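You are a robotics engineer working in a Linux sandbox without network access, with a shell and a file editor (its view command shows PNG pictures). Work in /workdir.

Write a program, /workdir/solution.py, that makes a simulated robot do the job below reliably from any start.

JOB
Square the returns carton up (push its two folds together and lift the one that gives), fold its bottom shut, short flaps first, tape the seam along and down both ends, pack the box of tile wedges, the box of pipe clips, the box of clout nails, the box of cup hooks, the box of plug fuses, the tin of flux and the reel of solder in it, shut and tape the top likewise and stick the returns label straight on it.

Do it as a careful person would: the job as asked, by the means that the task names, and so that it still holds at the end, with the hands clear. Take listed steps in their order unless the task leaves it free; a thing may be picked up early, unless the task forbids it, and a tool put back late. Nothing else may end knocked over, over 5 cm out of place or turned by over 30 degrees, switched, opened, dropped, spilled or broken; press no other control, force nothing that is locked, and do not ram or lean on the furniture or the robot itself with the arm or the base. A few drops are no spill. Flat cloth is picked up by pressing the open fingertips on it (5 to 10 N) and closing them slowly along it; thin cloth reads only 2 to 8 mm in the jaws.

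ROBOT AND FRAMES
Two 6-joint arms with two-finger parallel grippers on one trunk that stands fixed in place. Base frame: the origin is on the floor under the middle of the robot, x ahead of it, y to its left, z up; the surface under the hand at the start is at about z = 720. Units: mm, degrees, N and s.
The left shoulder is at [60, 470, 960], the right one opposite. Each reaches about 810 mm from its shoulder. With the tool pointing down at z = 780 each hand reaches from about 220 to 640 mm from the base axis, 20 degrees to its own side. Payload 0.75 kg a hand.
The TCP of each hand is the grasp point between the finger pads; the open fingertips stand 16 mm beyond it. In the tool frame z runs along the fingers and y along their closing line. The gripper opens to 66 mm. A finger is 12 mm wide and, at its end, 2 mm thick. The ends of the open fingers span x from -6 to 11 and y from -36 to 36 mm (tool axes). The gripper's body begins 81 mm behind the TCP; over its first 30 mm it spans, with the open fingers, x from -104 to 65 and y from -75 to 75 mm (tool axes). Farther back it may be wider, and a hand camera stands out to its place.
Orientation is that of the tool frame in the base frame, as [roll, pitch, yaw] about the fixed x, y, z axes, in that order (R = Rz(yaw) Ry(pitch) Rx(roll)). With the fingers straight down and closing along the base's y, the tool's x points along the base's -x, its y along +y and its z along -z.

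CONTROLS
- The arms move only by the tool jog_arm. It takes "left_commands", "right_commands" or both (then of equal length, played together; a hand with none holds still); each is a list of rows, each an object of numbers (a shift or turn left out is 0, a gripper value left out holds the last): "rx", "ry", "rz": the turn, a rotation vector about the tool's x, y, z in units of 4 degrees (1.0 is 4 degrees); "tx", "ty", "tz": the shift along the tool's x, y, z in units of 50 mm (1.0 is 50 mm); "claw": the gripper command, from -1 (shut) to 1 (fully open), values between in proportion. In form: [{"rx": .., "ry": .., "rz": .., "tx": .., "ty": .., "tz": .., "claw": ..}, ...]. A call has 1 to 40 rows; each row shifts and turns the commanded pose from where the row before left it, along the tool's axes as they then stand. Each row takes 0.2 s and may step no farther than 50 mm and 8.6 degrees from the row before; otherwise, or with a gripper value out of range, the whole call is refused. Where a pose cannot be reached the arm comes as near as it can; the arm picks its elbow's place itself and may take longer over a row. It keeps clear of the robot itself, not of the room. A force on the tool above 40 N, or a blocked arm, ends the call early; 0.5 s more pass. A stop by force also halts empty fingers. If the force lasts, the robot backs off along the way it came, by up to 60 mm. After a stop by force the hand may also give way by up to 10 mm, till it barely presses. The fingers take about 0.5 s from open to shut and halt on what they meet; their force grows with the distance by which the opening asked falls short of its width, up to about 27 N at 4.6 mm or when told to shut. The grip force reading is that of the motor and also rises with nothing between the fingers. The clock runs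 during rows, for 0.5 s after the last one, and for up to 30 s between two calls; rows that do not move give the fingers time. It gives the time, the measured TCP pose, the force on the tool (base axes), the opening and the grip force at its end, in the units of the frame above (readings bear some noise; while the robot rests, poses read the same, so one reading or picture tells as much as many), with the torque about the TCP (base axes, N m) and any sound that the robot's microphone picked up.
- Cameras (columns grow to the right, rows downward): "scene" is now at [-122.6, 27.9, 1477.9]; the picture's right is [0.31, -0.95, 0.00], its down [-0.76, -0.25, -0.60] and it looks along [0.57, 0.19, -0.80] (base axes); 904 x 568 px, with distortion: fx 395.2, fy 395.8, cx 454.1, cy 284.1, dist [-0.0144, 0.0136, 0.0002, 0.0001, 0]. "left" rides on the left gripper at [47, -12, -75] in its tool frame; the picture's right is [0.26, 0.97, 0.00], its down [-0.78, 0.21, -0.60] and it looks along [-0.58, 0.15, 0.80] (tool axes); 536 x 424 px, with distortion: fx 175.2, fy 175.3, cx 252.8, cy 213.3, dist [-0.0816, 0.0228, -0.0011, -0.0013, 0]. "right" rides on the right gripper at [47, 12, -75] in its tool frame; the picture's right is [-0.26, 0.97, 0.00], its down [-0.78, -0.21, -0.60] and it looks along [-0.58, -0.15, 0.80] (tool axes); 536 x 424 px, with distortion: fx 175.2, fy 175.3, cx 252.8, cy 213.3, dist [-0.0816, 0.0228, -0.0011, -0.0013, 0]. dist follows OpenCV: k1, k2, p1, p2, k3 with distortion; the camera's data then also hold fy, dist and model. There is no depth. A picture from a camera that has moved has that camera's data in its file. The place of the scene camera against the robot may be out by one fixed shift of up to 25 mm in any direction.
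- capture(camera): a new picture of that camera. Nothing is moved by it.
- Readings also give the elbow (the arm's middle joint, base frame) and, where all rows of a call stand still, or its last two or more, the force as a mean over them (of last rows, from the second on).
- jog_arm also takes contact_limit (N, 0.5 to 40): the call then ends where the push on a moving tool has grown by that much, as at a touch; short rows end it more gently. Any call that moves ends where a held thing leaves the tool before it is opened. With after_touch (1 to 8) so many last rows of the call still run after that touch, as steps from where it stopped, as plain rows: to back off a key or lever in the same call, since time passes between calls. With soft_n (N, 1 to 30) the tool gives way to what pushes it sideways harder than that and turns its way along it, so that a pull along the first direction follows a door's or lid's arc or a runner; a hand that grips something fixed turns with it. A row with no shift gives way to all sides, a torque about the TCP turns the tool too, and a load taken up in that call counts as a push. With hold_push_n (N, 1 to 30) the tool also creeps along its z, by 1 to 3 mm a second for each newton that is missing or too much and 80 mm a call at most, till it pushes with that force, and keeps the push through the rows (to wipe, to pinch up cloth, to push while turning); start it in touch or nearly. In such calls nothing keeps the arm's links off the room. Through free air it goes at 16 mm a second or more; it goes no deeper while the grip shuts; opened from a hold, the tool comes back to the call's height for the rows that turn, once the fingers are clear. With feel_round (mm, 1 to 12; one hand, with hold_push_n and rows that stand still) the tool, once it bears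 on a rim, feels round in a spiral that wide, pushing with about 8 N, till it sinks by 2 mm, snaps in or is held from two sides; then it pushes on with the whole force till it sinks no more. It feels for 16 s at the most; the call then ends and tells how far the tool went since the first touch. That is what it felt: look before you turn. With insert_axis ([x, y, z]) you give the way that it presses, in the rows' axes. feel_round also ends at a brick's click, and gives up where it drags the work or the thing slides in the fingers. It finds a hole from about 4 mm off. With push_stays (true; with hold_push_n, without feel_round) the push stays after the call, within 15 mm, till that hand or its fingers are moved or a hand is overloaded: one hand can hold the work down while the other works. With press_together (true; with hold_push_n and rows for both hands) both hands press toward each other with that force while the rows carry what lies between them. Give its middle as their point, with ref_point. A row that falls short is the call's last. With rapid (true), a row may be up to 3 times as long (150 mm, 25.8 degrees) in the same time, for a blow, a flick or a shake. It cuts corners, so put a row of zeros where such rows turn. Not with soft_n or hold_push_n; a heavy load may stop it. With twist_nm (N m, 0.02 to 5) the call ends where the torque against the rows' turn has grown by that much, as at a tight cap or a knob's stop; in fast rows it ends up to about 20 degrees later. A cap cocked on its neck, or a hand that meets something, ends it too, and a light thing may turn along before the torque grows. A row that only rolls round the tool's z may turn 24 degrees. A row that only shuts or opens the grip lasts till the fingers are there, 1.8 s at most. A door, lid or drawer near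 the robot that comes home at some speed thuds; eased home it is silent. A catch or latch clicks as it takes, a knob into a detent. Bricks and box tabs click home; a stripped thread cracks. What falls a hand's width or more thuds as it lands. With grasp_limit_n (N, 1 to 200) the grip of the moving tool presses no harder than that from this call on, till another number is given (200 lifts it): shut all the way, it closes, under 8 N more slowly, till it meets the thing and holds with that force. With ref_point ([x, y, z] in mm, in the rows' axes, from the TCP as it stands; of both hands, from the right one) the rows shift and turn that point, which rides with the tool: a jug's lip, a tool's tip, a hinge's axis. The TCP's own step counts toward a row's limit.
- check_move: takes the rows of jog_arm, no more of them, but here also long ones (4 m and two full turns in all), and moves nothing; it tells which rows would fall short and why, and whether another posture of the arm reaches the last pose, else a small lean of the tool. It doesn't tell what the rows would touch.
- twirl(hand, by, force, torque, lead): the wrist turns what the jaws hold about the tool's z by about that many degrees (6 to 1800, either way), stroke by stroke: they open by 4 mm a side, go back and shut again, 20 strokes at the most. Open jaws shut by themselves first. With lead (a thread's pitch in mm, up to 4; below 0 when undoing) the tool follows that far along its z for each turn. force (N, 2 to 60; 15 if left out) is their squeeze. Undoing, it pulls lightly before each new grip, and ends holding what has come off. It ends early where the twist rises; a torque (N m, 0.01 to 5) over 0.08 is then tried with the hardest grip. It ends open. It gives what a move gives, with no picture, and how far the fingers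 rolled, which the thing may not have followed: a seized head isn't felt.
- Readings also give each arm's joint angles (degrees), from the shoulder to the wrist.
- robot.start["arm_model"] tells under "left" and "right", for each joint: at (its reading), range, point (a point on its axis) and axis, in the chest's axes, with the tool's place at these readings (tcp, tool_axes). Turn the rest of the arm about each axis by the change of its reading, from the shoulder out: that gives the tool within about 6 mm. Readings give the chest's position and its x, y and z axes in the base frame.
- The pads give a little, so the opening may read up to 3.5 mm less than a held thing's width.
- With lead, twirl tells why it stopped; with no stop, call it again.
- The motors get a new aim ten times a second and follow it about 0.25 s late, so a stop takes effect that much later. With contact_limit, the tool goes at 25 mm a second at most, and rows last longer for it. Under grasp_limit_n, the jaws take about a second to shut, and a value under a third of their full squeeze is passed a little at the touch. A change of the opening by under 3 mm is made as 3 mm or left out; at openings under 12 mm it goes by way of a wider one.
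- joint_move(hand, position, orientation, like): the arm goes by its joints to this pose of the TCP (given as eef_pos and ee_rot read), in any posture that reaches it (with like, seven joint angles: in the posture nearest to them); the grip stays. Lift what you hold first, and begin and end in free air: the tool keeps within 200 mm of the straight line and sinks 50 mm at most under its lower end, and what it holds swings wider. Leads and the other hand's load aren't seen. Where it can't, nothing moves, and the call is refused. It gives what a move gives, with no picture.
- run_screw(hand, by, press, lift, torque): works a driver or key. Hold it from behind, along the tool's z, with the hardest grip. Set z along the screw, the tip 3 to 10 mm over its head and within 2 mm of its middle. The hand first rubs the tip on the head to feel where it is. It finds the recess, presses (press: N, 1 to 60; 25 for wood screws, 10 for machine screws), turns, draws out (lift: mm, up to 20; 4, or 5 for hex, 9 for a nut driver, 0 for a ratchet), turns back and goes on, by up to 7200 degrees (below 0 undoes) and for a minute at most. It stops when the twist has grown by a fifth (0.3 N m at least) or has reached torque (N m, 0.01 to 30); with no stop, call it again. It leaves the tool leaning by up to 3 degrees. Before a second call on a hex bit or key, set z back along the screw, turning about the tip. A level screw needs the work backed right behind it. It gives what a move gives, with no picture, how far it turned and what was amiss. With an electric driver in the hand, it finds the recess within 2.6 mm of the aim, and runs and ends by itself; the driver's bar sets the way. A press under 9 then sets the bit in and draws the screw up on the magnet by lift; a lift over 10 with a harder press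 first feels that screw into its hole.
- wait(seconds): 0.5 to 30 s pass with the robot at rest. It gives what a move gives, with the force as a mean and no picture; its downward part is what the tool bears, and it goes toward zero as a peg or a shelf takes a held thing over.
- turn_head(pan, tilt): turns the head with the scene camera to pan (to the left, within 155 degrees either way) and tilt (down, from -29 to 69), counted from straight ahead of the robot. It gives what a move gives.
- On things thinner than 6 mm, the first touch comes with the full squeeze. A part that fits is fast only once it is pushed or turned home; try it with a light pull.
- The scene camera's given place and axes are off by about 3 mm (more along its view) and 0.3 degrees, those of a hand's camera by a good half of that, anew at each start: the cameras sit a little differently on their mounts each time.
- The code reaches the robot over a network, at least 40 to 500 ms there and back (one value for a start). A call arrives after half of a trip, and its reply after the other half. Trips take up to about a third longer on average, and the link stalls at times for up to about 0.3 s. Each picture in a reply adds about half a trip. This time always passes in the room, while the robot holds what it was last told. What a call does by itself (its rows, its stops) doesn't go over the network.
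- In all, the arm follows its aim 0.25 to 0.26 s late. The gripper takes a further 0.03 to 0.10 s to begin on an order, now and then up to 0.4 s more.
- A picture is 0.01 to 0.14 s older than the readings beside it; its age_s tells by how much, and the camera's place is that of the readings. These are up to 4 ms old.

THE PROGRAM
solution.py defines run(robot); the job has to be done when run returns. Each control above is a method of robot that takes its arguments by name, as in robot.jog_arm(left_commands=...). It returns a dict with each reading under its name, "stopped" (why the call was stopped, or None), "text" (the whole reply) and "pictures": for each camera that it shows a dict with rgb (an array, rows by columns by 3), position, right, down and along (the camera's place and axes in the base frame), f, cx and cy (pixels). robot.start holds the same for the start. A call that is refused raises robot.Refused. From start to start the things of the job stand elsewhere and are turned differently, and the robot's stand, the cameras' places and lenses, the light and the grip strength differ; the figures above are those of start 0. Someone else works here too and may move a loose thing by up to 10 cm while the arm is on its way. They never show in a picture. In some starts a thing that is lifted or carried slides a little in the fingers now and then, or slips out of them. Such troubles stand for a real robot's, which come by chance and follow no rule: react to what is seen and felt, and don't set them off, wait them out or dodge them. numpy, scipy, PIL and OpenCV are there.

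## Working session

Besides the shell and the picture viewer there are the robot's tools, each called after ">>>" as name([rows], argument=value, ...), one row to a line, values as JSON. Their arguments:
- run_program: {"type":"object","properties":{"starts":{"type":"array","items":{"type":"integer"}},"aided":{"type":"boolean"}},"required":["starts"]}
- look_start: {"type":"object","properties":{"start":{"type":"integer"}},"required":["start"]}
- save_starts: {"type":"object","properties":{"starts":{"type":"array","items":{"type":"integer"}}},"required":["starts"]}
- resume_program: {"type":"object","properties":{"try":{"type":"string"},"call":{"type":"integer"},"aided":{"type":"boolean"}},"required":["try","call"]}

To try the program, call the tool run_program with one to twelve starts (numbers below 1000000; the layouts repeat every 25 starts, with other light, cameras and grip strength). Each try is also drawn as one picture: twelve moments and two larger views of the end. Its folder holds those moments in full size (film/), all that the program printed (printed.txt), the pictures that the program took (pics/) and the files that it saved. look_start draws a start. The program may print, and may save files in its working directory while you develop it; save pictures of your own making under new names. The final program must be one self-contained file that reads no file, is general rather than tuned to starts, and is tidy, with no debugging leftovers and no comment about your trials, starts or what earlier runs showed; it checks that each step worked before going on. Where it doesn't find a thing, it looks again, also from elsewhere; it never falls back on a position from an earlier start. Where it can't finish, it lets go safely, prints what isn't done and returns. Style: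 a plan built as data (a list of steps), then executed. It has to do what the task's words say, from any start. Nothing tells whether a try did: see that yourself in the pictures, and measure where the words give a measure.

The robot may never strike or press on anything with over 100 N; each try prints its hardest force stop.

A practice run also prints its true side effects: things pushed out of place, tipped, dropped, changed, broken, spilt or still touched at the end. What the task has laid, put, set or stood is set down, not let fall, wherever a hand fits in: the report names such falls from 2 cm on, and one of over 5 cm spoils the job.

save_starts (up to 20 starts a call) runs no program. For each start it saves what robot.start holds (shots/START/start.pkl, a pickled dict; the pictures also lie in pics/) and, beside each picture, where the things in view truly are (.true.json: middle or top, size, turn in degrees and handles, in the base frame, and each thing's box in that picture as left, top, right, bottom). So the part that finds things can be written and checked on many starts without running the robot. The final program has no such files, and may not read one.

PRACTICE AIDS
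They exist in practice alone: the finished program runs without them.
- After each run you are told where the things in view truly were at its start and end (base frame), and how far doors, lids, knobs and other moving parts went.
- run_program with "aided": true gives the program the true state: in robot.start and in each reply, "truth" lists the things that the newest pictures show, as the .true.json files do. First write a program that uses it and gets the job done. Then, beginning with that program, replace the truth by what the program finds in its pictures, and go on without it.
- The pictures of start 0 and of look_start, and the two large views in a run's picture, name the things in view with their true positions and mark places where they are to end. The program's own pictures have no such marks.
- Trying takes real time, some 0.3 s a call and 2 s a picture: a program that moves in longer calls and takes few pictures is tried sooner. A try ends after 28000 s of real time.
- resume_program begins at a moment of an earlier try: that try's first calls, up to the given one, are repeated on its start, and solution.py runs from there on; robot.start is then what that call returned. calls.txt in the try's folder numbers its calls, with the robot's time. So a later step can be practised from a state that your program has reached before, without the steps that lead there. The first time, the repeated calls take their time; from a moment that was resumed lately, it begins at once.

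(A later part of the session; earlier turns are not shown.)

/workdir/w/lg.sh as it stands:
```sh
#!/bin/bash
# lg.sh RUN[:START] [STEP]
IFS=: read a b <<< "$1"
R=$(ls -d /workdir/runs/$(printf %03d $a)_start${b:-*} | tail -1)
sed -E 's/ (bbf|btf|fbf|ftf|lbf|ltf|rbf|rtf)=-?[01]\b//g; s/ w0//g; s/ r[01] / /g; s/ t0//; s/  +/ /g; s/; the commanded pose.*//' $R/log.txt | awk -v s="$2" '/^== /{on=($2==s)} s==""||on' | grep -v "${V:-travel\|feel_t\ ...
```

```bash
cd /workdir; cat src/h_bench.py
```

```text
# ---------------------------------------------------------------- the things on the table

class Thing:
    """A thing on the table: its looks, the boxes that it fills, the hand on its side and where to search for it."""

    def __init__(self, name, parts, boxes, side, area, yaws):
        self.name, self.parts, self.boxes, self.side, self.area, self.yaws = name, parts, boxes, side, area, yaws
        self.middle = np.concatenate([part.points for part in parts]).mean(0)
        self.pose, self.near, self.setting = None, None, parts

    def lose(self):
        """Forgets the pose, but not the whereabouts."""
        if self.pose:
            self.pose, self.near = None, self.pose.p

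    def blocks(self, pose=None):
        return [block(pose or self.pose, low, high) for low, high in self.boxes]


class Ware(Thing):
    """One of the things to pack. Its pose lies under its middle, with x along its length."""

    def __init__(self, name, size, looks, paint):
        self.size, self.round, self.slot = vec(*size), looks is not box_parts, None
        half = self.size / 2 * (0.9 if self.round else 1)
        super().__init__(name, looks(size, paint), [((-half[0], -half[1], 0), (half[0], half[1], size[2]))], 'left',
                         ((170, -340), (780, 520)), range(0, 180, 15))
        self.grip, self.opening = max(size[2] - 20, 9), min(size[1] + 16, OPEN)
        self.setting = amid_table(self.parts)


WARES = [('box of tile wedges', (75, 50, 36), box_parts, 'yellow'), ('box of pipe clips', (75, 48, 34), box_parts, 'blue'),
         ('box of clout nails', (70, 45, 32), box_parts, 'orange'), ('box of cup hooks', (70, 45, 28), box_parts, 'green'),
         ('box of plug fuses', (60, 40, 22), box_parts, 'purple'), ('tin of flux', (52, 52, 34), tin_parts, 'red'),
         ('reel of solder', (52, 52, 28), reel_parts, 'dark')]
REST = vec(0, -20, 112, 0, 88, 0)
HAND_CAMERA = vec(47, 0, -75)
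ALL_OVER = ((250, 300), (250, 120), (520, 300), (540, 60), (540, -160), (280, -300))
POOR, LEAFLET_LEAN = 0.15, 30


class Bench(Pilot):
    """The robot and what it has seen on its table."""

    def __init__(self, robot):
        super().__init__(robot)
        self.wares = [Ware(*row) for row in WARES]
        self.gun = Thing('tape gun', GUN_PARTS, [((-60, -12, 0), (80, 12, 45)), ((76, -30, 0), (188, 80, 56)),
                                                 ((180, -48, 0), (249, 10, 56))],
                         'right', ((140, -700), (640, -160)), range(-48, 49, 6))
        self.label = Thing('returns label', LABEL_PARTS, [((-57, -60, 0), (84, 60, LABEL_LIFT + 1))],
                           'right', ((400, -620), (820, -60)), range(-54, 55, 6))
        self.carton = self.reserved = self.gun_home = self.label_grip = None
        self.low, self.high = vec(175, -900), vec(700, 900)
        self.guards = [block(WORLD, (175, -900, TABLE), (900, 900, 815)), block(WORLD, (690, -600, TABLE), (900, 600, 1020))]

    def loose(self, but=None):
        """The wares that lie on the table."""
        return [ware for ware in self.wares if ware.pose and ware.slot is None and ware is not but]

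    def fixtures(self, but=None):
        known = [thing for thing in (self.gun, self.label) if thing.pose and thing is not but]
        return self.guards + [box for thing in known for box in thing.blocks()]

    def things(self, but=None):
        return self.fixtures(but) + [box for ware in self.loose(but) for box in ware.blocks()]

    def obstacles(self, but=None):
        return self.things(but) + ([self.carton.hull()] if self.carton else [])

    def reach_for(self, *paths):
        for path in paths:
            self.approach(path, self.obstacles())

    def rest(self, *sides):
        for side in sides or SIDES:
            self.travel(side, REST, self.obstacles())
            if not self.arms[side].exact and not self.arms[side].load.weight:
                self.pin(side)

    def capture(self, camera):
        return View(self, camera, self.call('capture', camera=camera)['pictures'][camera])

    def look(self):
        """A picture of the table with the arms out of the way."""
        self.rest()
        return self.capture('scene')

    def peek(self, side, point, toward=None):
        """A picture of a point from a hand camera near it, if need be from a given side of it."""
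        poses = []
        for bearing, slope in family(range(0, 360, 30), (35, 55, 80)):
            back = rot_z(bearing) @ rot_y(-slope) @ X
            hidden = screens(self.carton.hull(), point + 230 * back, point + 25 * back)
            if back @ toward > 0.45 if toward is not None else not hidden:
                turns = [frame(-back, x=X + 0.01) @ rot_z(roll) @ rot_y(45) for roll in range(0, 360, 30)]
                poses += [Pose(point + 230 * back - R @ HAND_CAMERA, R) for R in turns]
        self.reach_for(self.plan(side, [Station(stack(poses), OPEN, NO_PUSH, self.obstacles() + [TOP])], want=30))
        return self.capture(side)

    def look_at(self, *spots):
        """Pictures of spots on the table, each from the nearer hand that can get there."""
        views = []
        for x, y in spots:
            for side in SIDES if y > 0 else SIDES[::-1]:
                with suppress(OutOfReach):
                    views.append(self.peek(side, vec(x, y, TABLE + 20)))
                    self.rest(side)
                    break
        return views

    def sight(self, thing, views, pose=None, slack=6, size=110):
        """How a thing suits the best of some pictures, near a pose or else near where it was last seen."""
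        pose, views = pose or thing.pose, [view.behind(self.carton.hull()) for view in views]
        return fit(lambda: thing.parts, best_views(views, pose @ thing.middle, 4), pose, slack=slack, size=size)

    def find(self, thing, views):
        """Searches some pictures for a thing, round its whereabouts if they are known. Tells whether it showed."""
        thing.lose()
        area = thing.area if thing.near is None else (thing.near[:2] - 135, thing.near[:2] + 135)
        views, taken, fits = [view.behind(self.carton.hull()) for view in views], self.obstacles()[len(self.guards):], []
        for pose in search(thing.parts, views, *area, thing.yaws, 20):
            if gap_to_blocks(Balls((pose @ thing.middle)[None], np.zeros(1)), taken) > 12:
                pose = self.sight(thing, views, pose, slack=12, size=70).pose
                patches, _ = patches_for(thing.setting, best_views(views, pose.p, 9), pose, 0, 70)
                fits.append(verdict(patches, thing.setting, pose))
        fits = [f for f in fits if f.seen > 0.45 and f.quality > POOR]
        if fits:
            thing.pose = self.sight(thing, views, max(fits, key=lambda f: f.merit).pose, slack=4).pose
        return bool(fits)

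    def find_again(self, thing, view):
        """Searches a picture for a thing, then one from a hand at its whereabouts, and at last the whole table."""
        if self.find(thing, [view]) or thing.near is not None and self.find(thing, [view, *self.look_at(thing.near[:2])]):
            return
        near, thing.near = thing.near, None
        if not self.find(thing, [view, *self.look_at(*ALL_OVER)]):
            thing.near = near
            raise Trouble(f'the {thing.name} is nowhere to be seen')

    def review(self, *things):
        """Looks whether the carton and some things, or else all unpacked wares, are still where they were."""
        view = self.look()
        self.follow_carton(view)
        things = things or [ware for ware in self.wares if ware.slot is None]
        for thing in things:
            seen = thing.pose and self.sight(thing, [view])
            if seen and seen.seen > 0.6 and seen.quality < POOR:
                thing.lose()
            elif seen and seen.seen > 0.6 and norm(seen.pose.p - thing.pose.p) > 6:
                thing.pose = seen.pose
        for thing in things:
            if not thing.pose:
                self.find_again(thing, view)
        return view

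    def check_from_hand(self, thing, side):
        """Refits a thing's pose from the hand that hovers at it."""
        view = self.capture(side)
        seen = self.sight(thing, [view], size=150)
        if seen.quality < POOR or norm(seen.pose.p - thing.pose.p) > 25:
            self.find(thing, [view])
            raise Trouble(f'the {thing.name} is not where it was')
        thing.pose = seen.pose

    def sight_carton(self, view, pose=None, shaped=False):
        """How the carton suits a picture. With shaped, the long flaps' folds are fitted too."""
        carton = self.carton
        if isinstance(carton, Tube):
            return fit(tube_parts, [view], pose or carton.pose, (carton.angle,), size=260)
        shape = [carton.folds[flap] for flap in LONG] if shaped else ()
        return fit(lambda *folds: carton_parts(carton.top, {**carton.folds, **dict(zip(LONG, folds))}), [view],
                   pose or carton.pose, shape, size=260)

    def follow_carton(self, view, shaped=False):
        """Updates the carton from a picture; it may have been shifted."""
        carton = self.carton
        seen = self.sight_carton(view, shaped=shaped)
        if seen.quality < 0.72:
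            tries = [self.sight_carton(view, carton.pose @ slid(*shift, 0), shaped) for shift in family((-60, 60), (-60, 60))]
            seen = max([seen, *tries], key=lambda f: f.weight)
        if seen.quality < 0.6:
            raise Trouble('the carton does not look as it should')
        carton.pose = seen.pose
        if isinstance(carton, Tube):
            carton.angle = max(abs(seen.shape[0]), 2)
        else:
            carton.folds.update(zip(LONG, np.clip(seen.shape, 0, 90)))


# ---------------------------------------------------------------- getting ready

SURVEY = np.array([[25, -10, 145, 70, 45, 15], [-5, -15, 150, 100, 30, -110], [55, 25, 120, 75, -65, -45],
                   [30, -10, 130, 160, 35, 40], [35, 40, 55, 165, -85, 150], [20, 0, 100, 50, 55, 140],
                   [70, 10, 125, -80, 80, 120], [65, 10, 130, -80, 40, 0], [70, 20, 115, -60, 95, -40],
                   [40, 15, 60, -5, 95, 10], [10, 45, 70, 85, 90, -30], [5, -5, 110, -50, 35, -60]], float)


def survey(bench):
    """Calibrates arms and cameras on pictures from many postures, and finds every thing in them."""
    bench.call('turn_head', pan=-5, tilt=52)
    views = [bench.look()]
    for side in SIDES:
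        for q in SURVEY:
            bench.travel(side, q, bench.obstacles())
            views.append(bench.capture(side))
        bench.rest(side)
    matches = find_matches(views)
    if calibrate(bench, views, matches) < 500:
        raise Trouble('the pictures have too little in common')
    for camera in ('scene', *SIDES):
        bench.whites[camera] = table_colour([view for view in views if view.camera == camera])
    views[0] = bench.look()
    bench.carton = Tube(search(tube_parts(2), views[:1], (220, -240), (560, 160), range(-40, 41, 5), 1)[0], 2)
    bench.follow_carton(views[0])
    for thing in (bench.label, bench.gun, *bench.wares):
        if not bench.find(thing, [view for view in views if view.camera != other(thing.side)]):
            bench.find_again(thing, views[0])
    level(bench, views)
    take_stock(bench, triangulated(views, matches))


def take_stock(bench, spots):
    """Notes the gun's place, how far the table is known to reach and, from spots on it, where the leaflet leans."""
    spread = np.concatenate([corners(box) for box in bench.obstacles()[len(bench.guards):]])[:, :2]
    x, _, z = spots[np.all(np.abs(spots - (800, 100, 880)) < (240, 200, 100), axis=1)].T
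    foot = np.median(x - (z - TABLE) * math.tan(math.radians(LEAFLET_LEAN))) if len(x) > 30 else spread[:, 0].max() - 60
    bench.low, bench.high = spread.min(0), vec(foot - 15, spread[:, 1].max())
    bench.guards = [block(Pose(vec(foot - 10, 0, TABLE), rot_y(LEAFLET_LEAN)), (0, bench.label.pose.p[1] + 90, 0), (200, 600, 330))]
    bench.gun_home = bench.gun.pose


def level(bench, views):
    """Corrects the heights of arms and cameras, so that the wares are seen to stand on the table."""
    close = [view for view in views if view.camera == 'left']
    lift = np.median([fit(lambda up, parts=ware.parts: [part._replace(points=part.points + up * Z) for part in parts],
                          best_views(close, ware.pose @ ware.middle, 7), ware.pose, (0,), slack=6, size=110).shape[0]
                      for ware in bench.wares])
    for shift in (bench.left.base, bench.right.base, bench.head_shift):
        shift[2] -= np.clip(lift, -8, 8)
    for view in views:
        view.place()
    for thing in (bench.label, bench.gun, *bench.wares):
        thing.pose = bench.sight(thing, [view for view in views if view.camera != other(thing.side)], slack=4).pose


def check_survey(bench):
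    bench.review(bench.label, bench.gun, *bench.wares)


def work_sites(bench):
    """Where the carton stands to have its bottom shut, to be packed and to have its top shut."""
    x = bench.low[0] + 125
    packing = on_table(max(x, 345), np.interp(x, (345, 420), (-25, 20)), np.interp(x, (345, 420), (160, 150)))
    return on_table(max(x, 380), -80, 165), packing, on_table(max(x, 412), -55, 152)
```

```bash
cd /workdir; w/lg.sh 86 3; for s in 100 107 121 119; do echo "--- $s"; w/lg.sh 85:$s 3; done
```

```text
== 3 exp n=79 t=246 cpu=1
83 exp L 310,174,739 e -3,2,-1 F -2,2,3 R 313,-240,752 e -1,0,1 F -1,1,2 w66
 felt left [-1.4 1.7 -1.3]
 felt right [ 1.4 -1.6 -3.2]
90 exp L 310,161,736 e -2,-1,0 F -5,15,4 R 312,-230,749 e -2,1,0 F -2,-14,2 w66
91 exp L 312,161,735 e -1,-1,0 F -3,22,5 R 315,-230,750 e 1,1,0 F -2,-20,1 w66
 >> 6 l=2.0@729 b=178.0@732
93 exp L 312,161,735 e -1,-1,0 F -4,26,7 R 316,-230,753 e 2,-1,-2 F 2,-21,-3 w66
 >> 7 l=2.0@729 b=178.0@734
95 exp L 312,161,735 e -1,-2,0 F -4,24,8 R 319,-229,768 e 5,-8,0 F 1,-23,-3 w66
 >> 8 l=2.0@732 b=178.0@745
97 exp L 313,161,735 e 0,-2,0 F -4,23,12 R 320,-229,769 e 6,-11,-1 F 1,-28,1 w66
 >> 9 l=8.8@739 b=171.2@752
99 exp L 312,161,735 e 0,-2,0 F -5,25,7 R 321,-227,776 e 7,-11,-3 F 1,-26,-1 w66
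 >> 10 l=11.2@742 b=168.8@759
101 exp L 313,163,735 e 1,0,0 F -2,19,8 R 326,-220,795 e 13,-9,3 F 5,-22,3 w66
 >> 11 l=18.2@752 b=161.8@779
103 exp L 311,161,736 e -1,-2,0 F 0,13,-3 R 318,-206,812 e 6,0,6 F 0,-15,3 w66
 >> 12 l=28.8@766 b=151.2@808
105 exp L 312,161,737 e -1,-1,0 F -3,15,-1 R 317,-198,825 e 5,2,5 F 2,-12,3 w66
 >> 13 l=34.0@773 b=146.0@821
107 exp L 312,160,736 e -1,-1,0 F -2,12,1 R 315,-189,838 e 3,3,6 F -1,-8,1 w66
 >> 14 l=39.4@779 b=140.6@834
109 exp L 311,173,795 e -2,1,0 F 2,-2,-3 R 314,-242,807 e -1,-1,0 F 0,1,-3 w66
--- 100
== 3 square the carton up n=80 t=263 cpu=78
 [81s] bw=178
 carton 346,-12,-1 -> 346,-12,-1 0 q0.94
85 square L 324,128,739 e 0,1,0 F -1,2,2 R 316,-285,751 e 0,-1,0 F 0,0,2 w66
 felt left [-0.4 0.3 1. ]
 felt right [ 0.4 -0.3 1.1]
92 square L 324,116,735 e 1,-1,0 F -1,24,3 R 321,-273,766 e 5,-7,-2 F 0,-23,-4 w66
 TROUBLE stopped in row 24 (right hand): the arm was blocked (hand on something outside)
93 square L 335,149,737 e 0,0,0 F -2,4,0 R 347,-216,882 e 0,0,0 F 2,0,-1 w66
!! square the carton up: stopped in row 24 (right hand): the arm was blocked (hand on something outside)
 [102s] bw=178
 carton 346,-12,-1 -> 354,-14,0 0 q0.94
105 square L 328,124,738 e -1,0,-1 F 0,2,2 R 329,-288,751 e 0,0,0 F 0,0,2 w66
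 felt left [-0.4 0.3 1.5]
 felt right [ 0.4 -0.3 1. ]
112 square L 331,113,735 e 1,-2,0 F -2,24,7 R 333,-278,766 e 4,-8,-3 F 0,-25,-4 w66
113 square L 346,158,746 e 17,34,-17 r5 F -1,21,5 R 354,-140,900 e 29,-33,-4 r4 F -1,-25,14 w66
114 square L 345,179,748 e -2,-3,1 F 0,0,3
115 square L 330,244,913 e 1,0,0 F 4,0,-1
!! square the carton up: the right hand has lost the fold
 carton 354,-14,0 -> 369,64,-4 1 q0.94
126 square L 354,205,739 e -1,1,0 F -2,1,2 R 322,-208,750 e -1,-1,-1 F 0,0,2 w66
 felt left [-0.4 0.3 0.8]
 felt right [ 0.4 -0.3 0.6]
133 square L 355,194,735 e 0,-1,0 F -2,22,6 R 327,-195,763 e 2,-7,-6 F -1,-21,-4 w66
134 square L 356,205,762 e 1,1,-1 F 0,1,2 R 335,-26,903 e 2,0,-1 F -1,-5,8 w66
135 square L 365,323,911 e 1,-1,-2 F 0,-1,-2
136 square R 338,62,854 e -2,-3,-5 F -5,-8,9 w66
138 square R 325,-110,962 e -1,1,-2 F 2,4,-1 w66
 [141s] C 370,54,722 y-95 bw=87 lw=93
 carton 373,87,-4 -> 368,53,-6 92 q0.90
--- 107
== 3 square the carton up n=85 t=263 cpu=81
 [86s] C 390,-75,722 y-90 bw=178
 carton 387,-74,0 -> 387,-74,0 0 q0.89
91 square L 361,65,738 e -1,1,-1 F -2,2,3 R 361,-349,751 e -2,-1,0 F 0,-1,2 w66
 felt left [-0.2 -2.5 1.3]
 felt right [0.1 2.5 3.1]
99 square L 363,54,735 e 1,-1,0 F -2,24,9 R 364,-337,767 e 0,-8,-2 F 0,-23,-3 w66
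100 square L 372,75,763 e 10,11,0 F -1,10,8 R 369,-186,902 e 11,-19,-2 r2 F -4,-19,14 w66
101 square L 361,185,912 e 0,1,-1 F 3,-2,-1
!! square the carton up: the right hand has lost the fold
 [108s] C 389,27,722 y-91
 carton 387,-74,0 -> 386,31,0 0 q0.92
 hand sees box of tile wedges q0.66 388,174,164 -> 386,180,170 err -4,2,1
112 convey L 384,181,751 e -2,1,-1 F -1,0,2 w66
114 convey L 386,179,844 e 0,-1,2 F 0,0,-3 w48
116 convey L 441,221,750 e -3,-2,-2 F -2,1,3 w48
118 convey L 444,220,843 e -1,-3,1 F 1,0,-2 w58
 [120s] C 389,27,722 y-91
 carton 386,31,0 -> 385,28,0 0 q0.90
124 square L 357,166,739 e -3,0,-1 F -1,2,3 R 356,-247,751 e -3,-2,-1 F -1,-2,2 w66
 felt left [-0.2 -2.5 0.2]
 felt right [0.1 2.5 2.8]
131 square L 360,155,735 e -1,-2,0 F -4,26,10 R 360,-234,765 e 1,-7,-4 F -1,-26,-3 w66
132 square L 359,166,762 e -2,-1,-1 F 1,0,2 R 356,-64,904 e 0,1,0 F 0,-4,7 w66
133 square L 360,286,912 e -2,-1,-1 F 1,-1,-2
134 square R 353,25,854 e -3,-1,-4 F -3,-7,7 w66
136 square R 356,-149,963 e 1,0,-2 F 3,3,0 w66
 [139s] C 389,21,722 y-91 lw=93
 carton 387,20,-1 -> 385,20,-1 94 q0.86
--- 121
== 3 square the carton up n=79 t=246 cpu=82
 [80s] C 338,38,722 y-89
 carton 338,33,0 -> 338,34,0 0 q0.93
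84 square L 309,174,738 e -3,2,-1 F -2,1,2 R 314,-240,752 e 0,-1,1 F -1,1,1 w66
 felt left [-1.4 1.7 -1.4]
 felt right [ 1.4 -1.6 -3.1]
91 square L 311,162,735 e -1,-1,0 F -3,24,5 R 317,-228,767 e 4,-7,-1 F 1,-23,-2 w66
 TROUBLE stopped in row 22 (right hand): the arm was blocked (hand on something outside)
92 square L 315,190,737 e 0,0,0 F -2,2,2 R 346,-177,879 e 0,0,0 F 1,1,1 w66
!! square the carton up: stopped in row 22 (right hand): the arm was blocked (hand on something outside)
 [100s] C 347,-7,722 y-84 bw=178
 carton 338,34,0 -> 345,-12,5 0 q0.93
!! square the carton up: the right hand finds no room at [ 348. -286. 759.]
 [101s] C 347,-7,722 y-84 bw=178
 carton 345,-12,5 -> 345,-13,5 0 q0.93
!! square the carton up: the right hand finds no room at [ 348. -287. 759.]
 [102s] C 347,-7,722 y-84 bw=178
 carton 345,-13,5 -> 346,-13,5 0 q0.93
!! square the carton up: the right hand finds no room at [ 348. -287. 759.]
!! FAILED at 3
--- 119
== 3 square the carton up n=116 t=381 cpu=88
 [117s] C 333,41,722 y-90
 carton 335,40,1 -> 335,40,1 0 q0.93
121 square L 302,179,737 e -4,1,-2 F -2,0,2 R 313,-235,751 e -2,-1,0 F 1,-1,2 w66
 felt left [-0.4 -1.6 -1.6]
 felt right [ 0.5 1.5 -2.5]
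130 square L 305,166,735 e -2,-2,0 F -4,24,7 R 315,-222,766 e 0,-6,-2 F 1,-23,-3 w66
131 square L 304,177,763 e -2,-1,-1 F 0,-1,2 R 307,-54,904 e 0,0,-1 F 0,-4,10 w66
132 square L 302,296,913 e -2,-2,0 F 1,-1,-2
133 square R 300,35,854 e -5,-2,-5 F -3,-7,9 w66
135 square R 308,-139,965 e -1,0,0 F 2,3,0 w66
 [138s] C 332,32,722 y-88 lw=93
 carton 332,78,2 -> 334,77,2 78 q0.91
!! square the carton up: the carton is not square
 [139s] C 332,32,722 y-88 lw=93
 carton 334,77,2 -> 334,77,2 77 q0.91
142 square L 301,218,763 e -3,3,-2 F -1,1,1 R 307,-62,903 e -2,0,-1 F 0,0,3 w66
144 square L 300,285,854 e -2,0,1 F 3,-1,-3 R 301,-17,895 e -7,-1,-10 F 0,-4,2 w66
144 square L 300,285,854 e -2,0,1 F 3,-1,-3 R 301,-17,895 e -7,-1,-10 F 0,-4,2 w66
145 square L 298,334,912 e -2,-1,-1 F 0,0,-3
!! square the carton up: the right hand has lost the fold
 [151s] C 333,32,722 y-88 lw=93
 carton 334,77,2 -> 335,77,2 77 q0.91
154 square L 300,215,764 e -4,1,-1 F -1,1,3 R 310,-63,904 e 0,0,0 F 0,0,3 w66
156 square L 301,285,854 e -2,0,1 F 3,0,-3 R 303,-17,895 e -5,0,-9 F 0,-3,2 w66
156 square L 301,285,854 e -2,0,1 F 3,0,-3 R 303,-17,895 e -5,0,-9 F 0,-3,2 w66
157 square L 298,335,916 e -2,1,2 F 0,-1,-2
!! square the carton up: the right hand has lost the fold
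 [163s] C 333,32,722 y-88 lw=93
 carton 335,77,2 -> 334,74,2 78 q0.91
166 square L 302,214,765 e -3,2,0 F 0,0,2 R 308,-65,904 e -1,-2,-1 F 0,0,3 w66
168 square L 300,280,855 e -3,-1,1 F 3,-1,-3 R 302,-20,895 e -5,0,-9 F 0,-2,2 w66
168 square L 300,280,855 e -3,-1,1 F 3,-1,-3 R 302,-20,895 e -5,0,-9 F 0,-2,2 w66
169 square L 299,332,914 e -2,0,1 F 0,-1,-2
!! square the carton up: the right hand has lost the fold
!! FAILED at 3
```

```bash
cd /workdir; cat src/g_eyes.py; cat src/f_looks.py
```

```text
# ---------------------------------------------------------------- finding things

TABLE_GRID = grid(vec(300, -420, TABLE), np.arange(0, 750, 8)[:, None] * Y, np.arange(0, 380, 8)[:, None] * X)


def table_colour(views):
    colours = np.concatenate([sample(view.rgb, view.project(TABLE_GRID)).reshape(-1, 3) for view in views]).astype(float)
    grey = colours[colours.max(1) < 1.4 * colours.min(1)]
    return np.median(grey[grey[:, 1] > 0.55 * np.percentile(grey[:, 1], 90)], 0)


def unhidden(view):
    """Which pixels of a picture show neither the arms nor the robot's slab."""
    height, width = view.rgb.shape[:2]
    ground = view.on_level(np.mgrid[2:width:4, 2:height:4].T, SLAB.pose.p[2] + SLAB.half[2])
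    free = (ground[..., 0] > SLAB.pose.p[0] + SLAB.half[0] + 4) | (view.pose.p[0] > 175)
    free = cv2.resize(free.astype(np.uint8), (width, height), interpolation=cv2.INTER_NEAREST)
    for side, (centres, radii) in view.arms.items():
        local = view.pose.local(centres)
        sizes = view.matrix[0, 0] * (radii + 4) * np.linalg.norm(local, axis=1) / np.maximum(local[:, 2], 1) ** 2
        some = slice(2 * len(FINGER) if side == view.camera else None)
        for pixel, size in zip(view.project(centres)[some], sizes[some]):
            if pixel[0] > -999 and size < 200:
                cv2.circle(free, pixel.round().astype(int).tolist(), round(size), 0, -1)
    if view.camera in SIDES:
        free[int(0.8 * height):] = 0
    return free


class Samples:
    """The colours that a picture shows at some points."""

    def __init__(self, view, points):
        pixels = view.project(points)
        self.seen = sample(view.free, pixels, cv2.INTER_NEAREST).astype(np.float32)
        if view.screen:
            self.seen[screens(view.screen, view.pose.p, points)] = 0
        red, green, blue = np.moveaxis(np.log((sample(view.rgb, pixels) + np.float32(4)) / np.float32(view.white + 4)), -1, 0)
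        self.red, self.blue, self.light = red - green, blue - green, (red + green + blue) / 3

    def unshaded(self, size):
        """A grid of samples with their brightness taken against the bare table, in squares of so many of them."""
        plain = (self.seen > 0) & (np.hypot(self.red, self.blue) < 0.25)
        if size < len(plain):
            coarse = np.where(plain, self.light, -1)[::4, ::4]
            table = cv2.resize(ndimage.percentile_filter(coarse, 85, size // 4), plain.shape[::-1])
        else:
            table = np.percentile(self.light[plain], 70) if plain.mean() > 0.05 else 0
        self.light -= np.clip(table, -1, 0.3)
        return self

    def likeness(self, name):
        paint = PAINTS[name]
        strength = (self.red * paint.red + self.blue * paint.blue) / (paint.red ** 2 + paint.blue ** 2 + 1e-9)
        strength = np.clip(strength, paint.weakest, paint.strongest)
        spread = 0.07 + 0.15 * np.hypot(self.red, self.blue) + 0.04 * np.maximum(-self.light, 0)
        off = np.hypot(self.red - strength * paint.red, self.blue - strength * paint.blue) / spread
        shade = (self.light - np.clip(self.light, paint.darkest, paint.lightest)) / 0.2
        return np.exp(-off ** 2 - shade ** 2)

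    def evidence(self, name):
        """From 1 where the paint shows to -1 where something else does; 0 where nothing can be told."""
        if name is None:
            return 0 * self.seen
        if name in PAINTS:
            return self.seen * (2 * self.likeness(name) - 1)
        middle, span = SHADES[name]
        shade = (self.light - middle) / span
        if name == 'dark':
            shade = np.minimum(shade, 3.5 - 10 * np.hypot(self.red, self.blue))
        return self.seen * np.clip(shade, -1, 1)


class Patch:
    """A picture redrawn as seen straight toward a spot, to hold drawings of a thing against."""

    def __init__(self, view, centre, radius, size):
        self.pose = Pose(view.pose.p, frame(centre - view.pose.p, x=view.pose.R[:, 0] + 0.01))
        depth = norm(centre - view.pose.p)
        span = min(radius / depth, 1.4)
        ticks = np.linspace(-span, span, size)[:, None] * depth
        self.samples = Samples(view, grid(centre, ticks * self.pose.R[:, 0], ticks * self.pose.R[:, 1])).unshaded(size)
        self.size, self.scale = size, (size - 1) / 2 / span
        self.names, self.maps = [None], self.samples.evidence(None).reshape(1, -1)

    def draw(self, parts, pose):
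        canvas, eye = np.zeros((self.size, self.size), np.uint8), pose.local(self.pose.p)
        local = (self.pose.inverse() @ pose) @ np.concatenate([part.points for part in parts])
        pixels = (16 * (self.scale * local[:, :2] / np.maximum(local[:, 2:], 10) + (self.size - 1) / 2)).astype(np.int32)
        for paint, points, facing in parts:
            outline, pixels = pixels[:len(points)], pixels[len(points):]
            if paint not in self.names:
                self.names.append(paint)
                self.maps = np.vstack([self.maps, self.samples.evidence(paint).ravel()])
            if facing is None or (eye - points[0]) @ facing > 0:
                cv2.fillConvexPoly(canvas, cv2.convexHull(outline), self.names.index(paint), shift=4)
        return canvas.ravel()

    def judge(self, parts, pose):
        """The evidence for a drawing, and how many of its pixels are in view, paint by paint."""
        canvas = self.draw(parts, pose)
        inside = np.flatnonzero(canvas)
        paints = canvas[inside]
        return np.array([np.bincount(paints, weights, len(self.names))[1:]
                         for weights in (self.maps[paints, inside], self.samples.seen.ravel()[inside], None)])


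Fit = namedtuple('Fit', 'pose shape quality merit seen weight')


def patches_for(parts, views, pose, slack, size):
    """Patches that take in a thing, and the thing's radius."""
    points = pose @ np.concatenate([part.points for part in parts])
    centre = (points.min(0) + points.max(0)) / 2
    radius = np.linalg.norm(points - centre, axis=1).max()
    return [Patch(view, centre, 1.1 * radius + 2 * slack, size) for view in views], radius


def verdict(patches, parts, pose, shape=()):
    """How well a drawing suits some patches: its quality goes by the worst paint and its merit by all of them.

    A paint that hardly shows counts for little, and the quality allows for those that show in patches only."""
    evidence, seen, total = np.array([patch.judge(parts, pose) for patch in patches]).swapaxes(0, 1)
    doubt = 0.04 * seen.sum() + 1
    marks = (evidence.sum(0) + doubt / 2) / (seen.sum(0) + doubt)
    return Fit(pose, tuple(shape), (marks + 0.45 * np.isin(patches[0].names[1:], PATCHY)).min(), marks.mean() + marks.min(),
               (seen.sum(1) / (total.sum(1) + 1)).max(), evidence.sum(1) @ [patch.scale ** -2 for patch in patches])


def fit(parts_of, views, pose, shape=(), slack=12, size=150):
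    """The pose in a given one's level, and the shape numbers, at which a thing's drawing suits the pictures best."""
    patches, radius = patches_for(parts_of(*shape), views, pose, slack, size)

    def misfit(x):
        return -sum(patch.judge(parts_of(*x[3:]), pose @ slid(*x[:3]))[0].sum() for patch in patches)

    x = vec(0, 0, 0, *shape)
    for step in (slack, slack / 3):
        simplex = x + step * np.vstack([0 * x, np.diag([1, 1, 60 / radius] + [0.5] * len(shape))])
        x = optimize.minimize(misfit, x, method='Nelder-Mead', options={'initial_simplex': simplex, 'xatol': 0.25, 'fatol': 1e9}).x
    return verdict(patches, parts_of(*x[3:]), pose @ slid(*x[:3]), x[3:])


def top_view(parts):
    """Spots of a thing as seen from above, and of the table round it: paint, x, y and height."""
    tops = [(part, cv2.convexHull(part.points[:, :2].astype(np.float32))) for part in parts
            if part.facing is None or part.facing[2] > 0]
    points = np.concatenate([part.points for part in parts])[:, :2]
    low, high = points.min(0), points.max(0)
    pitch = math.sqrt(np.prod(high - low) / 70)
    spots = []
    for x, y in itertools.product(*(np.linspace(a - 1.5 * pitch, b + 1.5 * pitch, round((b - a) / pitch) + 4)
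                                    for a, b in zip(low, high))):
        depths = [cv2.pointPolygonTest(hull, (x, y), True) for _, hull in tops]
        over = [part for (part, _), depth in zip(tops, depths) if depth >= 0]
        if over and over[-1].paint:
            spots.append((over[-1].paint, x, y, over[-1].points[:, 2].max()))
        elif not over and -2 * pitch < max(depths) < -0.9 * pitch:
            spots.append(('table', x, y, 0))
    return spots


def search(parts, views, low, high, yaws, count):
    """The poses between two corners of the table at which a thing's top fits the pictures best."""
    spots, cell = top_view(parts), 4
    border = math.ceil(max(math.hypot(x, y) for _, x, y, _ in spots) / cell)
    rows, columns = (math.ceil((b - a) / cell) for a, b in zip(low, high))
    plane = grid(vec(*low, TABLE), cell * np.arange(-border, columns + border)[:, None] * Y,
                 cell * np.arange(-border, rows + border)[:, None] * X)
    maps = {}
    for height in {spot[3] for spot in spots}:
        samples = [Samples(view, plane + height * Z).unshaded(36) for view in views]
        for paint in {spot[0] for spot in spots if spot[3] == height}:
            mean = sum(s.evidence(paint) for s in samples) / (0.5 + sum(s.seen for s in samples))
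            maps[paint, height] = cv2.blur(mean, (2, 2)) * (0.25 if paint == 'table' else 1)
    scores = np.zeros((len(yaws), rows, columns), np.float32)
    for score, yaw in zip(scores, yaws):
        for paint, x, y, height in spots:
            i, j = border + np.round(rot_z(yaw)[:2, :2] @ (x, y) / cell).astype(int)
            score += maps[paint, height][i:i + rows, j:j + columns]
    best = scores.max(0)
    peaks = sorted(np.argwhere(best == ndimage.maximum_filter(best, 9)).tolist(), key=lambda at: -best[at[0], at[1]])
    return [on_table(low[0] + cell * i, low[1] + cell * j, yaws[scores[:, i, j].argmax()]) for i, j in peaks[:count]]


def best_views(views, point, count):
    """The pictures that show a point most closely."""
    def detail(view):
        around = point + family((-25, 25), (-25, 25), (0,))
        steep = -unit(point - view.pose.p)[2]
        return Samples(view, around).seen.mean() ** 2 * steep * view.matrix[0, 0] / norm(point - view.pose.p)

    return sorted(views, key=detail)[-count:]


# ---------------------------------------------------------------- what things look like

# A paint is a hue (log red and log blue over green), and ranges of its strength and of its log brightness,
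# all against the colour of the table.
Paint = namedtuple('Paint', 'red blue weakest strongest darkest lightest')
PAINTS = {
    'table': Paint(0, 0, 0, 0, -0.55, 0.15),
    'card': Paint(0.2, -0.29, 0.7, 2.6, -2.4, 0.1), 'tape': Paint(0.4, -0.62, 0.3, 1.3, -1.8, 0.3),
    'yellow': Paint(0.18, -1, 0.5, 1.4, -1.6, 0), 'blue': Paint(-0.54, 0.52, 0.45, 1.6, -1.9, 0),
    'orange': Paint(0.62, -0.55, 0.6, 1.5, -1.7, 0), 'green': Paint(-0.6, -0.2, 0.4, 1.6, -1.9, 0),
    'purple': Paint(0.23, 0.55, 0.45, 1.5, -2, 0), 'red': Paint(1, -0.03, 0.3, 1.4, -1.8, 0.2)}
PATCHY = ('table', 'yellow', 'blue', 'orange', 'green', 'purple')
# A shade is the log brightness at which it begins, and how much farther it is beyond doubt.
SHADES = {'pale': (-0.18, 0.35), 'dim': (-0.22, -0.42), 'dark': (-0.5, -0.35)}
Part = namedtuple('Part', 'paint points facing', defaults=(None,))


def drum(x, y, radius, zs):
    return np.array([[x + radius * c, y + radius * s, z] for c, s in map(cos_sin, range(0, 360, 20)) for z in zs])


def corners(box):
    return box.pose @ (family((-1, 1), (-1, 1), (-1, 1)) * box.half)


def plate(length, width, z):
    return family((-length / 2, length / 2), (-width / 2, width / 2), (z,))


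def box_parts(size, paint):
    """A small box: coloured ends, and a white top and sides with a dark band along them."""
    length, width, top = size
    ends = (-length / 2, length / 2)
    return [Part(paint, family(ends, (-width / 2, width / 2), (0, top))),
            *(Part(name, family(ends, (s * width / 2,), (f * top, top - f * top)), s * Y)
              for s in (1, -1) for name, f in ((None, 0), ('dim', 0.3))),
            Part(None, plate(length, width, top), Z), Part('pale', plate(length - 4, width - 4, top), Z),
            Part(None, plate(length, 0.52 * width, top), Z), Part('dim', plate(length, 0.4 * width, top), Z)]


def tin_parts(size, paint):
    radius, top = size[0] / 2, size[2]
    return [Part(paint, drum(0, 0, radius, (0, top - 6))), Part(None, drum(0, 0, radius, (top - 6, top))),
            Part(paint, plate(33, 17, top), Z)]


def reel_parts(size, paint):
    radius, top = size[0] / 2, size[2]
    return [Part(paint, drum(0, 0, radius, (0, 2))), Part(None, drum(0, 0, radius - 3, (2, top - 2))),
            Part(paint, drum(0, 0, radius, (top - 2, top))), Part(None, plate(40, 16, top))]


def amid_table(parts):
    """A thing's parts with a strip of bare table round them."""
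    outline = cv2.convexHull(np.concatenate([part.points for part in parts])[:, :2].astype(np.float32))[:, 0]
    feet = np.pad(outline, ((0, 0), (0, 1)))[:, None]
    return [Part(paint, (feet + drum(0, 0, reach, (0,))[::2]).reshape(-1, 3)) for paint, reach in (('table', 22), (None, 9))] + parts


# The gun lies on its side; its axes start on the table under the handle, with x toward the nose.
GUN_LIFT = 29.0
GUN_PARTS = [Part('red', family((-58, 68), (-11, 11), (14, 44))), Part('dim', drum(235, -34, 11, (4, 54))),
             Part('tape', drum(131, 25, 54, (4, 54))), Part(None, drum(131, 25, 53, (54,))),
             Part('red', drum(131, 25, 37, (55,)))]
# The label's axes start under its middle, with x toward the feeder that it stands out from.
LABEL_LIFT = 75.0
LABEL_PARTS = [Part('dark', family((-25, 83), (-59, 59), (0, LABEL_LIFT - 1))), Part('pale', plate(114, 76, LABEL_LIFT), Z),
               Part(None, plate(100, 64, LABEL_LIFT), Z)]


def tube_parts(angle):
    """The carton lying open-ended on its front wall, with its side walls raised by an angle toward -y."""
    c, s = cos_sin(abs(angle))
    ring = np.array([(120, 2), (-120, 2), (-120 - 170 * c - 2 * s, 6 + 170 * s), (120 - 170 * c + 2 * s, 6 + 170 * s)])
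    return [Part('card', np.array([(x, y, z + dz) for x in (-reach, reach) for y, z in (ring[i - 1], ring[i]) for dz in (-2, 2)]))
            for i, reach in enumerate((133, 137, 133, 137))]


def carton_parts(top, folds):
    """The standing carton. What it holds, and its label, are left undrawn."""
    carton = Carton(WORLD, top)
    parts = [Part('card', family((-HALF_LENGTH, HALF_LENGTH), (-HALF_WIDTH, HALF_WIDTH), (0, top - 2)))]
    for flap, fold in folds.items():
        half = HALF_WIDTH - 2 if flap in SHORT else HALF_LENGTH - 1
        parts.append(Part('card', carton.flap(flap, min(fold, 90)) @ family((0,), (-half, half), (0, FLAP - 2))))
    return parts + [Part(None, family((-100, 100), (-68, 68), (25, top)))] * (top == UPRIGHT)
```

```bash
cd /workdir; for d in runs/083_start* runs/085_start* runs/081_start*; do echo "$d $(awk '/^== /{on=($2==3)} on' $d/log.txt | grep 'square L.* R ' | sed -n 2,3p | sed -E 's/ w[0-9]+//g; s/ r[01] / /g; s/^[0-9]+ square//' | tr '\n' '|')"; done | cut -c6-220; grep -n -i "blocked" runs/*/log.txt | cut -c1-140 | head -30
```

```text
083_start1  L 343,92,737 e -2,-2,1 F -5,27,8 R 352,-298,767 e 4,-7,-2 F 1,-24,-3| L 345,92,737 e 0,1,0 F -4,10,1 R 347,-251,846 e 2,1,2 F 1,-7,0|
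083_start2  L 414,130,737 e -1,0,2 F 1,25,7 R 344,-254,764 e -2,-6,-4 F -4,-25,-2| L 414,129,738 e 0,2,1 F -2,10,0 R 351,-209,845 e 0,1,1 F 0,-5,0|
083_start5  L 419,86,736 e 0,-3,0 F -2,26,4 R 371,-299,764 e 0,-7,-4 F -4,-23,-3| L 420,87,737 e 1,0,0 F -2,8,1 R 377,-250,846 e 2,3,2 F -1,-4,-1|
083_start6  L 357,113,734 e 1,-2,-1 F -5,25,6 R 396,-276,765 e 3,-9,-3 F 1,-24,-2| L 357,113,735 e 0,0,0 F 0,2,3 R 399,-275,772 e 0,0,0 F 0,0,1|
083_start8  L 378,31,736 e -1,0,0 F -4,27,8 R 374,-360,768 e -1,-7,-1 F 0,-24,-3| L 378,28,737 e 0,0,0 F -4,11,2 R 373,-314,845 e 0,1,1 F 0,-6,0|
085_start100  L 324,116,735 e 1,-1,0 F -1,24,3 R 321,-273,766 e 5,-7,-2 F 0,-23,-4| L 335,149,737 e 0,0,0 F -2,4,0 R 347,-216,882 e 0,0,0 F 2,0,-1|
085_start103 
085_start104  L 384,189,738 e -4,-3,3 F -5,21,8 R 398,-197,766 e 1,-5,-2 F 0,-20,-3| L 386,201,765 e -2,0,2 F 1,2,1 R 388,-29,903 e -1,1,-1 F -1,-5,9|
085_start105  L 391,93,735 e -1,-2,0 F -2,24,7 R 348,-294,767 e 2,-7,-2 F -3,-23,-3| L 393,105,764 e -1,1,0 F 0,0,1 R 362,-125,903 e 1,0,-1 F -1,-4,7|
085_start107  L 363,54,735 e 1,-1,0 F -2,24,9 R 364,-337,767 e 0,-8,-2 F 0,-23,-3| L 372,75,763 e 10,11,0 F -1,10,8 R 369,-186,902 e 11,-19,-2 r2 F -4,-19,14|
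085_start110  L 306,114,735 e -1,-2,0 F -4,22,3 R 335,-273,770 e 5,-6,1 F 1,-21,-2| L 309,125,763 e 0,-1,0 F 0,1,1 R 316,-105,904 e 0,0,0 F 0,-4,7|
085_start112 
085_start114  L 317,74,735 e -2,-3,0 F -2,23,3 R 334,-315,765 e 3,-8,-3 F 1,-23,-3| L 318,88,761 e -1,2,-2 F 0,1,2 R 323,-145,903 e 0,0,-1 F 0,-5,8|
085_start116  L 492,117,738 e -1,-1,2 F -1,22,7 R 410,-264,762 e -1,-7,-6 F -6,-22,-2| L 493,130,762 e -1,2,-1 F 1,0,0 R 442,-94,903 e 1,3,-1 F -2,-4,7|
085_start119  L 305,166,735 e -2,-2,0 F -4,24,7 R 315,-222,766 e 0,-6,-2 F 1,-23,-3| L 304,177,763 e -2,-1,-1 F 0,-1,2 R 307,-54,904 e 0,0,-1 F 0,-4,10|
085_start121  L 311,162,735 e -1,-1,0 F -3,24,5 R 317,-228,767 e 4,-7,-1 F 1,-23,-2| L 315,190,737 e 0,0,0 F -2,2,2 R 346,-177,879 e 0,0,0 F 1,1,1|
085_start124  L 355,180,737 e -1,-2,2 F -3,24,10 R 319,-207,763 e 1,-7,-5 F -3,-25,-4| L 358,193,763 e 1,2,0 F 1,0,1 R 330,-38,902 e 0,1,-2 F -1,-5,8|
081_start1  L 346,89,735 e 0,-1,0 F -5,27,6 R 347,-301,766 e 1,-7,-2 F 0,-26,-2| L 352,101,736 e 0,0,0 F 0,2,0 R 365,-273,863 e 0,0,0 F 1,0,1|
081_start2  L 424,126,737 e 0,-2,2 F 1,26,9 R 329,-251,765 e -1,-8,-4 F -7,-24,-2| L 456,253,911 e 0,-1,-3 F 0,0,-3 R 366,-83,903 e 0,2,-1 F 0,-2,8|
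081_start5  L 419,87,736 e 0,-3,1 F -2,27,8 R 376,-299,766 e 3,-8,-2 F -4,-26,-2| L 411,140,740 e 0,0,0 F -1,1,-1 R 388,-129,901 e 0,0,0 F -1,-2,1|
081_start6  L 357,114,735 e -1,-2,0 F -4,24,5 R 397,-274,766 e 4,-8,-3 F 2,-22,-2| L 343,245,914 e -3,0,0 F 3,-2,-1 R 373,-103,903 e -1,2,-1 F -2,-4,7|
081_start8  L 376,31,736 e -1,-2,0 F -5,29,5 R 373,-360,766 e -2,-8,-2 F -1,-26,-2| L 365,77,735 e 0,0,0 F -3,4,0 R 370,-188,901 e 0,0,0 F 0,-1,-1|
081_start9  L 378,121,736 e 0,-2,1 F 2,24,4 R 333,-265,765 e 1,-7,-3 F -4,-23,-3| L 391,252,912 e -3,0,-2 F -1,-1,-2 R 346,-94,902 e -1,2,-2 F 0,-4,6|
runs/007_start7/log.txt:41:32 go r p 406 -351 833 | e 16 -51 -11 | r -2 -1 -6 | F 1 -1 2 | T 0.0 0.0 0.1 | w 0.0 | q -1 18 125 56 48 -36 sto
runs/007_start7/log.txt:44:34 go r p 416 -334 858 | e 26 -66 -10 | r -2 -1 -7 | F 0 1 0 | T -0.1 -0.1 -0.0 | w 0.0 | q 4 12 126 56 43 -25 st
runs/007_start7/log.txt:47:36 go r p 425 -322 871 | e 35 -91 -13 | r -1 -1 -7 | F -0 -0 1 | T -0.1 -0.1 0.0 | w 0.0 | q 8 9 126 55 37 -16 st
runs/007_start7/log.txt:50:38 go r p 434 -310 875 | e 44 -120 -14 | r -1 -1 -7 | F 1 -0 -1 | T -0.1 -0.1 -0.0 | w 0.0 | q 12 8 126 54 30 -6 
runs/007_start7/log.txt:53:40 go r p 442 -300 879 | e 52 -136 -8 | r -1 -1 -8 | F 1 1 0 | T -0.1 -0.1 -0.0 | w 0.0 | q 16 8 126 50 23 8 stop
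runs/013_start7/log.txt:28:      STOP row 11 (right hand): the arm was blocked (hand on something outside); cmd is now the measured one
runs/017_start7/log.txt:84:      STOP row 11 (right hand): the arm was blocked; cmd is now the measured one
runs/017_start7/log.txt:88:      STOP row 9 (right hand): the arm was blocked; cmd is now the measured one
runs/040_start7/log.txt:16:   TROUBLE stopped in row 18 (left hand): the arm was blocked; the commanded pose is now the measured one
runs/040_start7/log.txt:29:<run_path>.Trouble: stopped in row 18 (left hand): the arm was blocked; the commanded pose is now the measured on
runs/055_start7/log.txt:113:   TROUBLE stopped in row 14 (right hand): the arm was blocked; the commanded pose is now the measured one
runs/055_start7/log.txt:115:!! square the carton up: stopped in row 14 (right hand): the arm was blocked; the commanded pose is now the meas
runs/056_start7/log.txt:20:   TROUBLE stopped in row 6 (right hand): the arm was blocked; the commanded pose is now the measured one
runs/056_start7/log.txt:23:!! square the carton up: stopped in row 6 (right hand): the arm was blocked; the commanded pose is now the measur
runs/081_start1/log.txt:144:   TROUBLE stopped in row 17 (right hand): the arm was blocked (hand on something outside); the commanded pose i
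runs/081_start1/log.txt:146:!! square the carton up: stopped in row 17 (right hand): the arm was blocked (hand on something outside); the co
runs/081_start1/log.txt:165:   TROUBLE stopped in row 18 (right hand): the arm was blocked (hand on something outside); the commanded pose i
runs/081_start1/log.txt:167:!! square the carton up: stopped in row 18 (right hand): the arm was blocked (hand on something outside); the co
runs/081_start2/log.txt:228:   TROUBLE stopped in row 5 (left hand): the arm was blocked (hand on something outside); the commanded pose is 
runs/081_start5/log.txt:120:   TROUBLE stopped in row 35 (left hand): the arm was blocked (hand on something outside); the commanded pose is
runs/081_start5/log.txt:122:!! square the carton up: stopped in row 35 (left hand): the arm was blocked (hand on something outside); the com
runs/081_start5/log.txt:141:   TROUBLE stopped in row 35 (left hand): the arm was blocked (hand on something outside); the commanded pose is
runs/081_start5/log.txt:143:!! square the carton up: stopped in row 35 (left hand): the arm was blocked (hand on something outside); the com
runs/081_start8/log.txt:137:   TROUBLE stopped in row 33 (left hand): the arm was blocked (hand on something outside); the commanded pose is
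runs/081_start8/log.txt:139:!! square the carton up: stopped in row 33 (left hand): the arm was blocked (hand on something outside); the com
runs/081_start8/log.txt:158:   TROUBLE stopped in row 34 (left hand): the arm was blocked (hand on something outside); the commanded pose is
runs/081_start8/log.txt:160:!! square the carton up: stopped in row 34 (left hand): the arm was blocked (hand on something outside); the com
runs/081_start8/log.txt:177:   TROUBLE stopped in row 35 (left hand): the arm was blocked (hand on something outside); the commanded pose is
runs/081_start8/log.txt:179:!! square the carton up: stopped in row 35 (left hand): the arm was blocked (hand on something outside); the com
runs/083_start6/log.txt:114:   TROUBLE stopped in row 3 (right hand): the arm was blocked; the commanded pose is now the measured one
```

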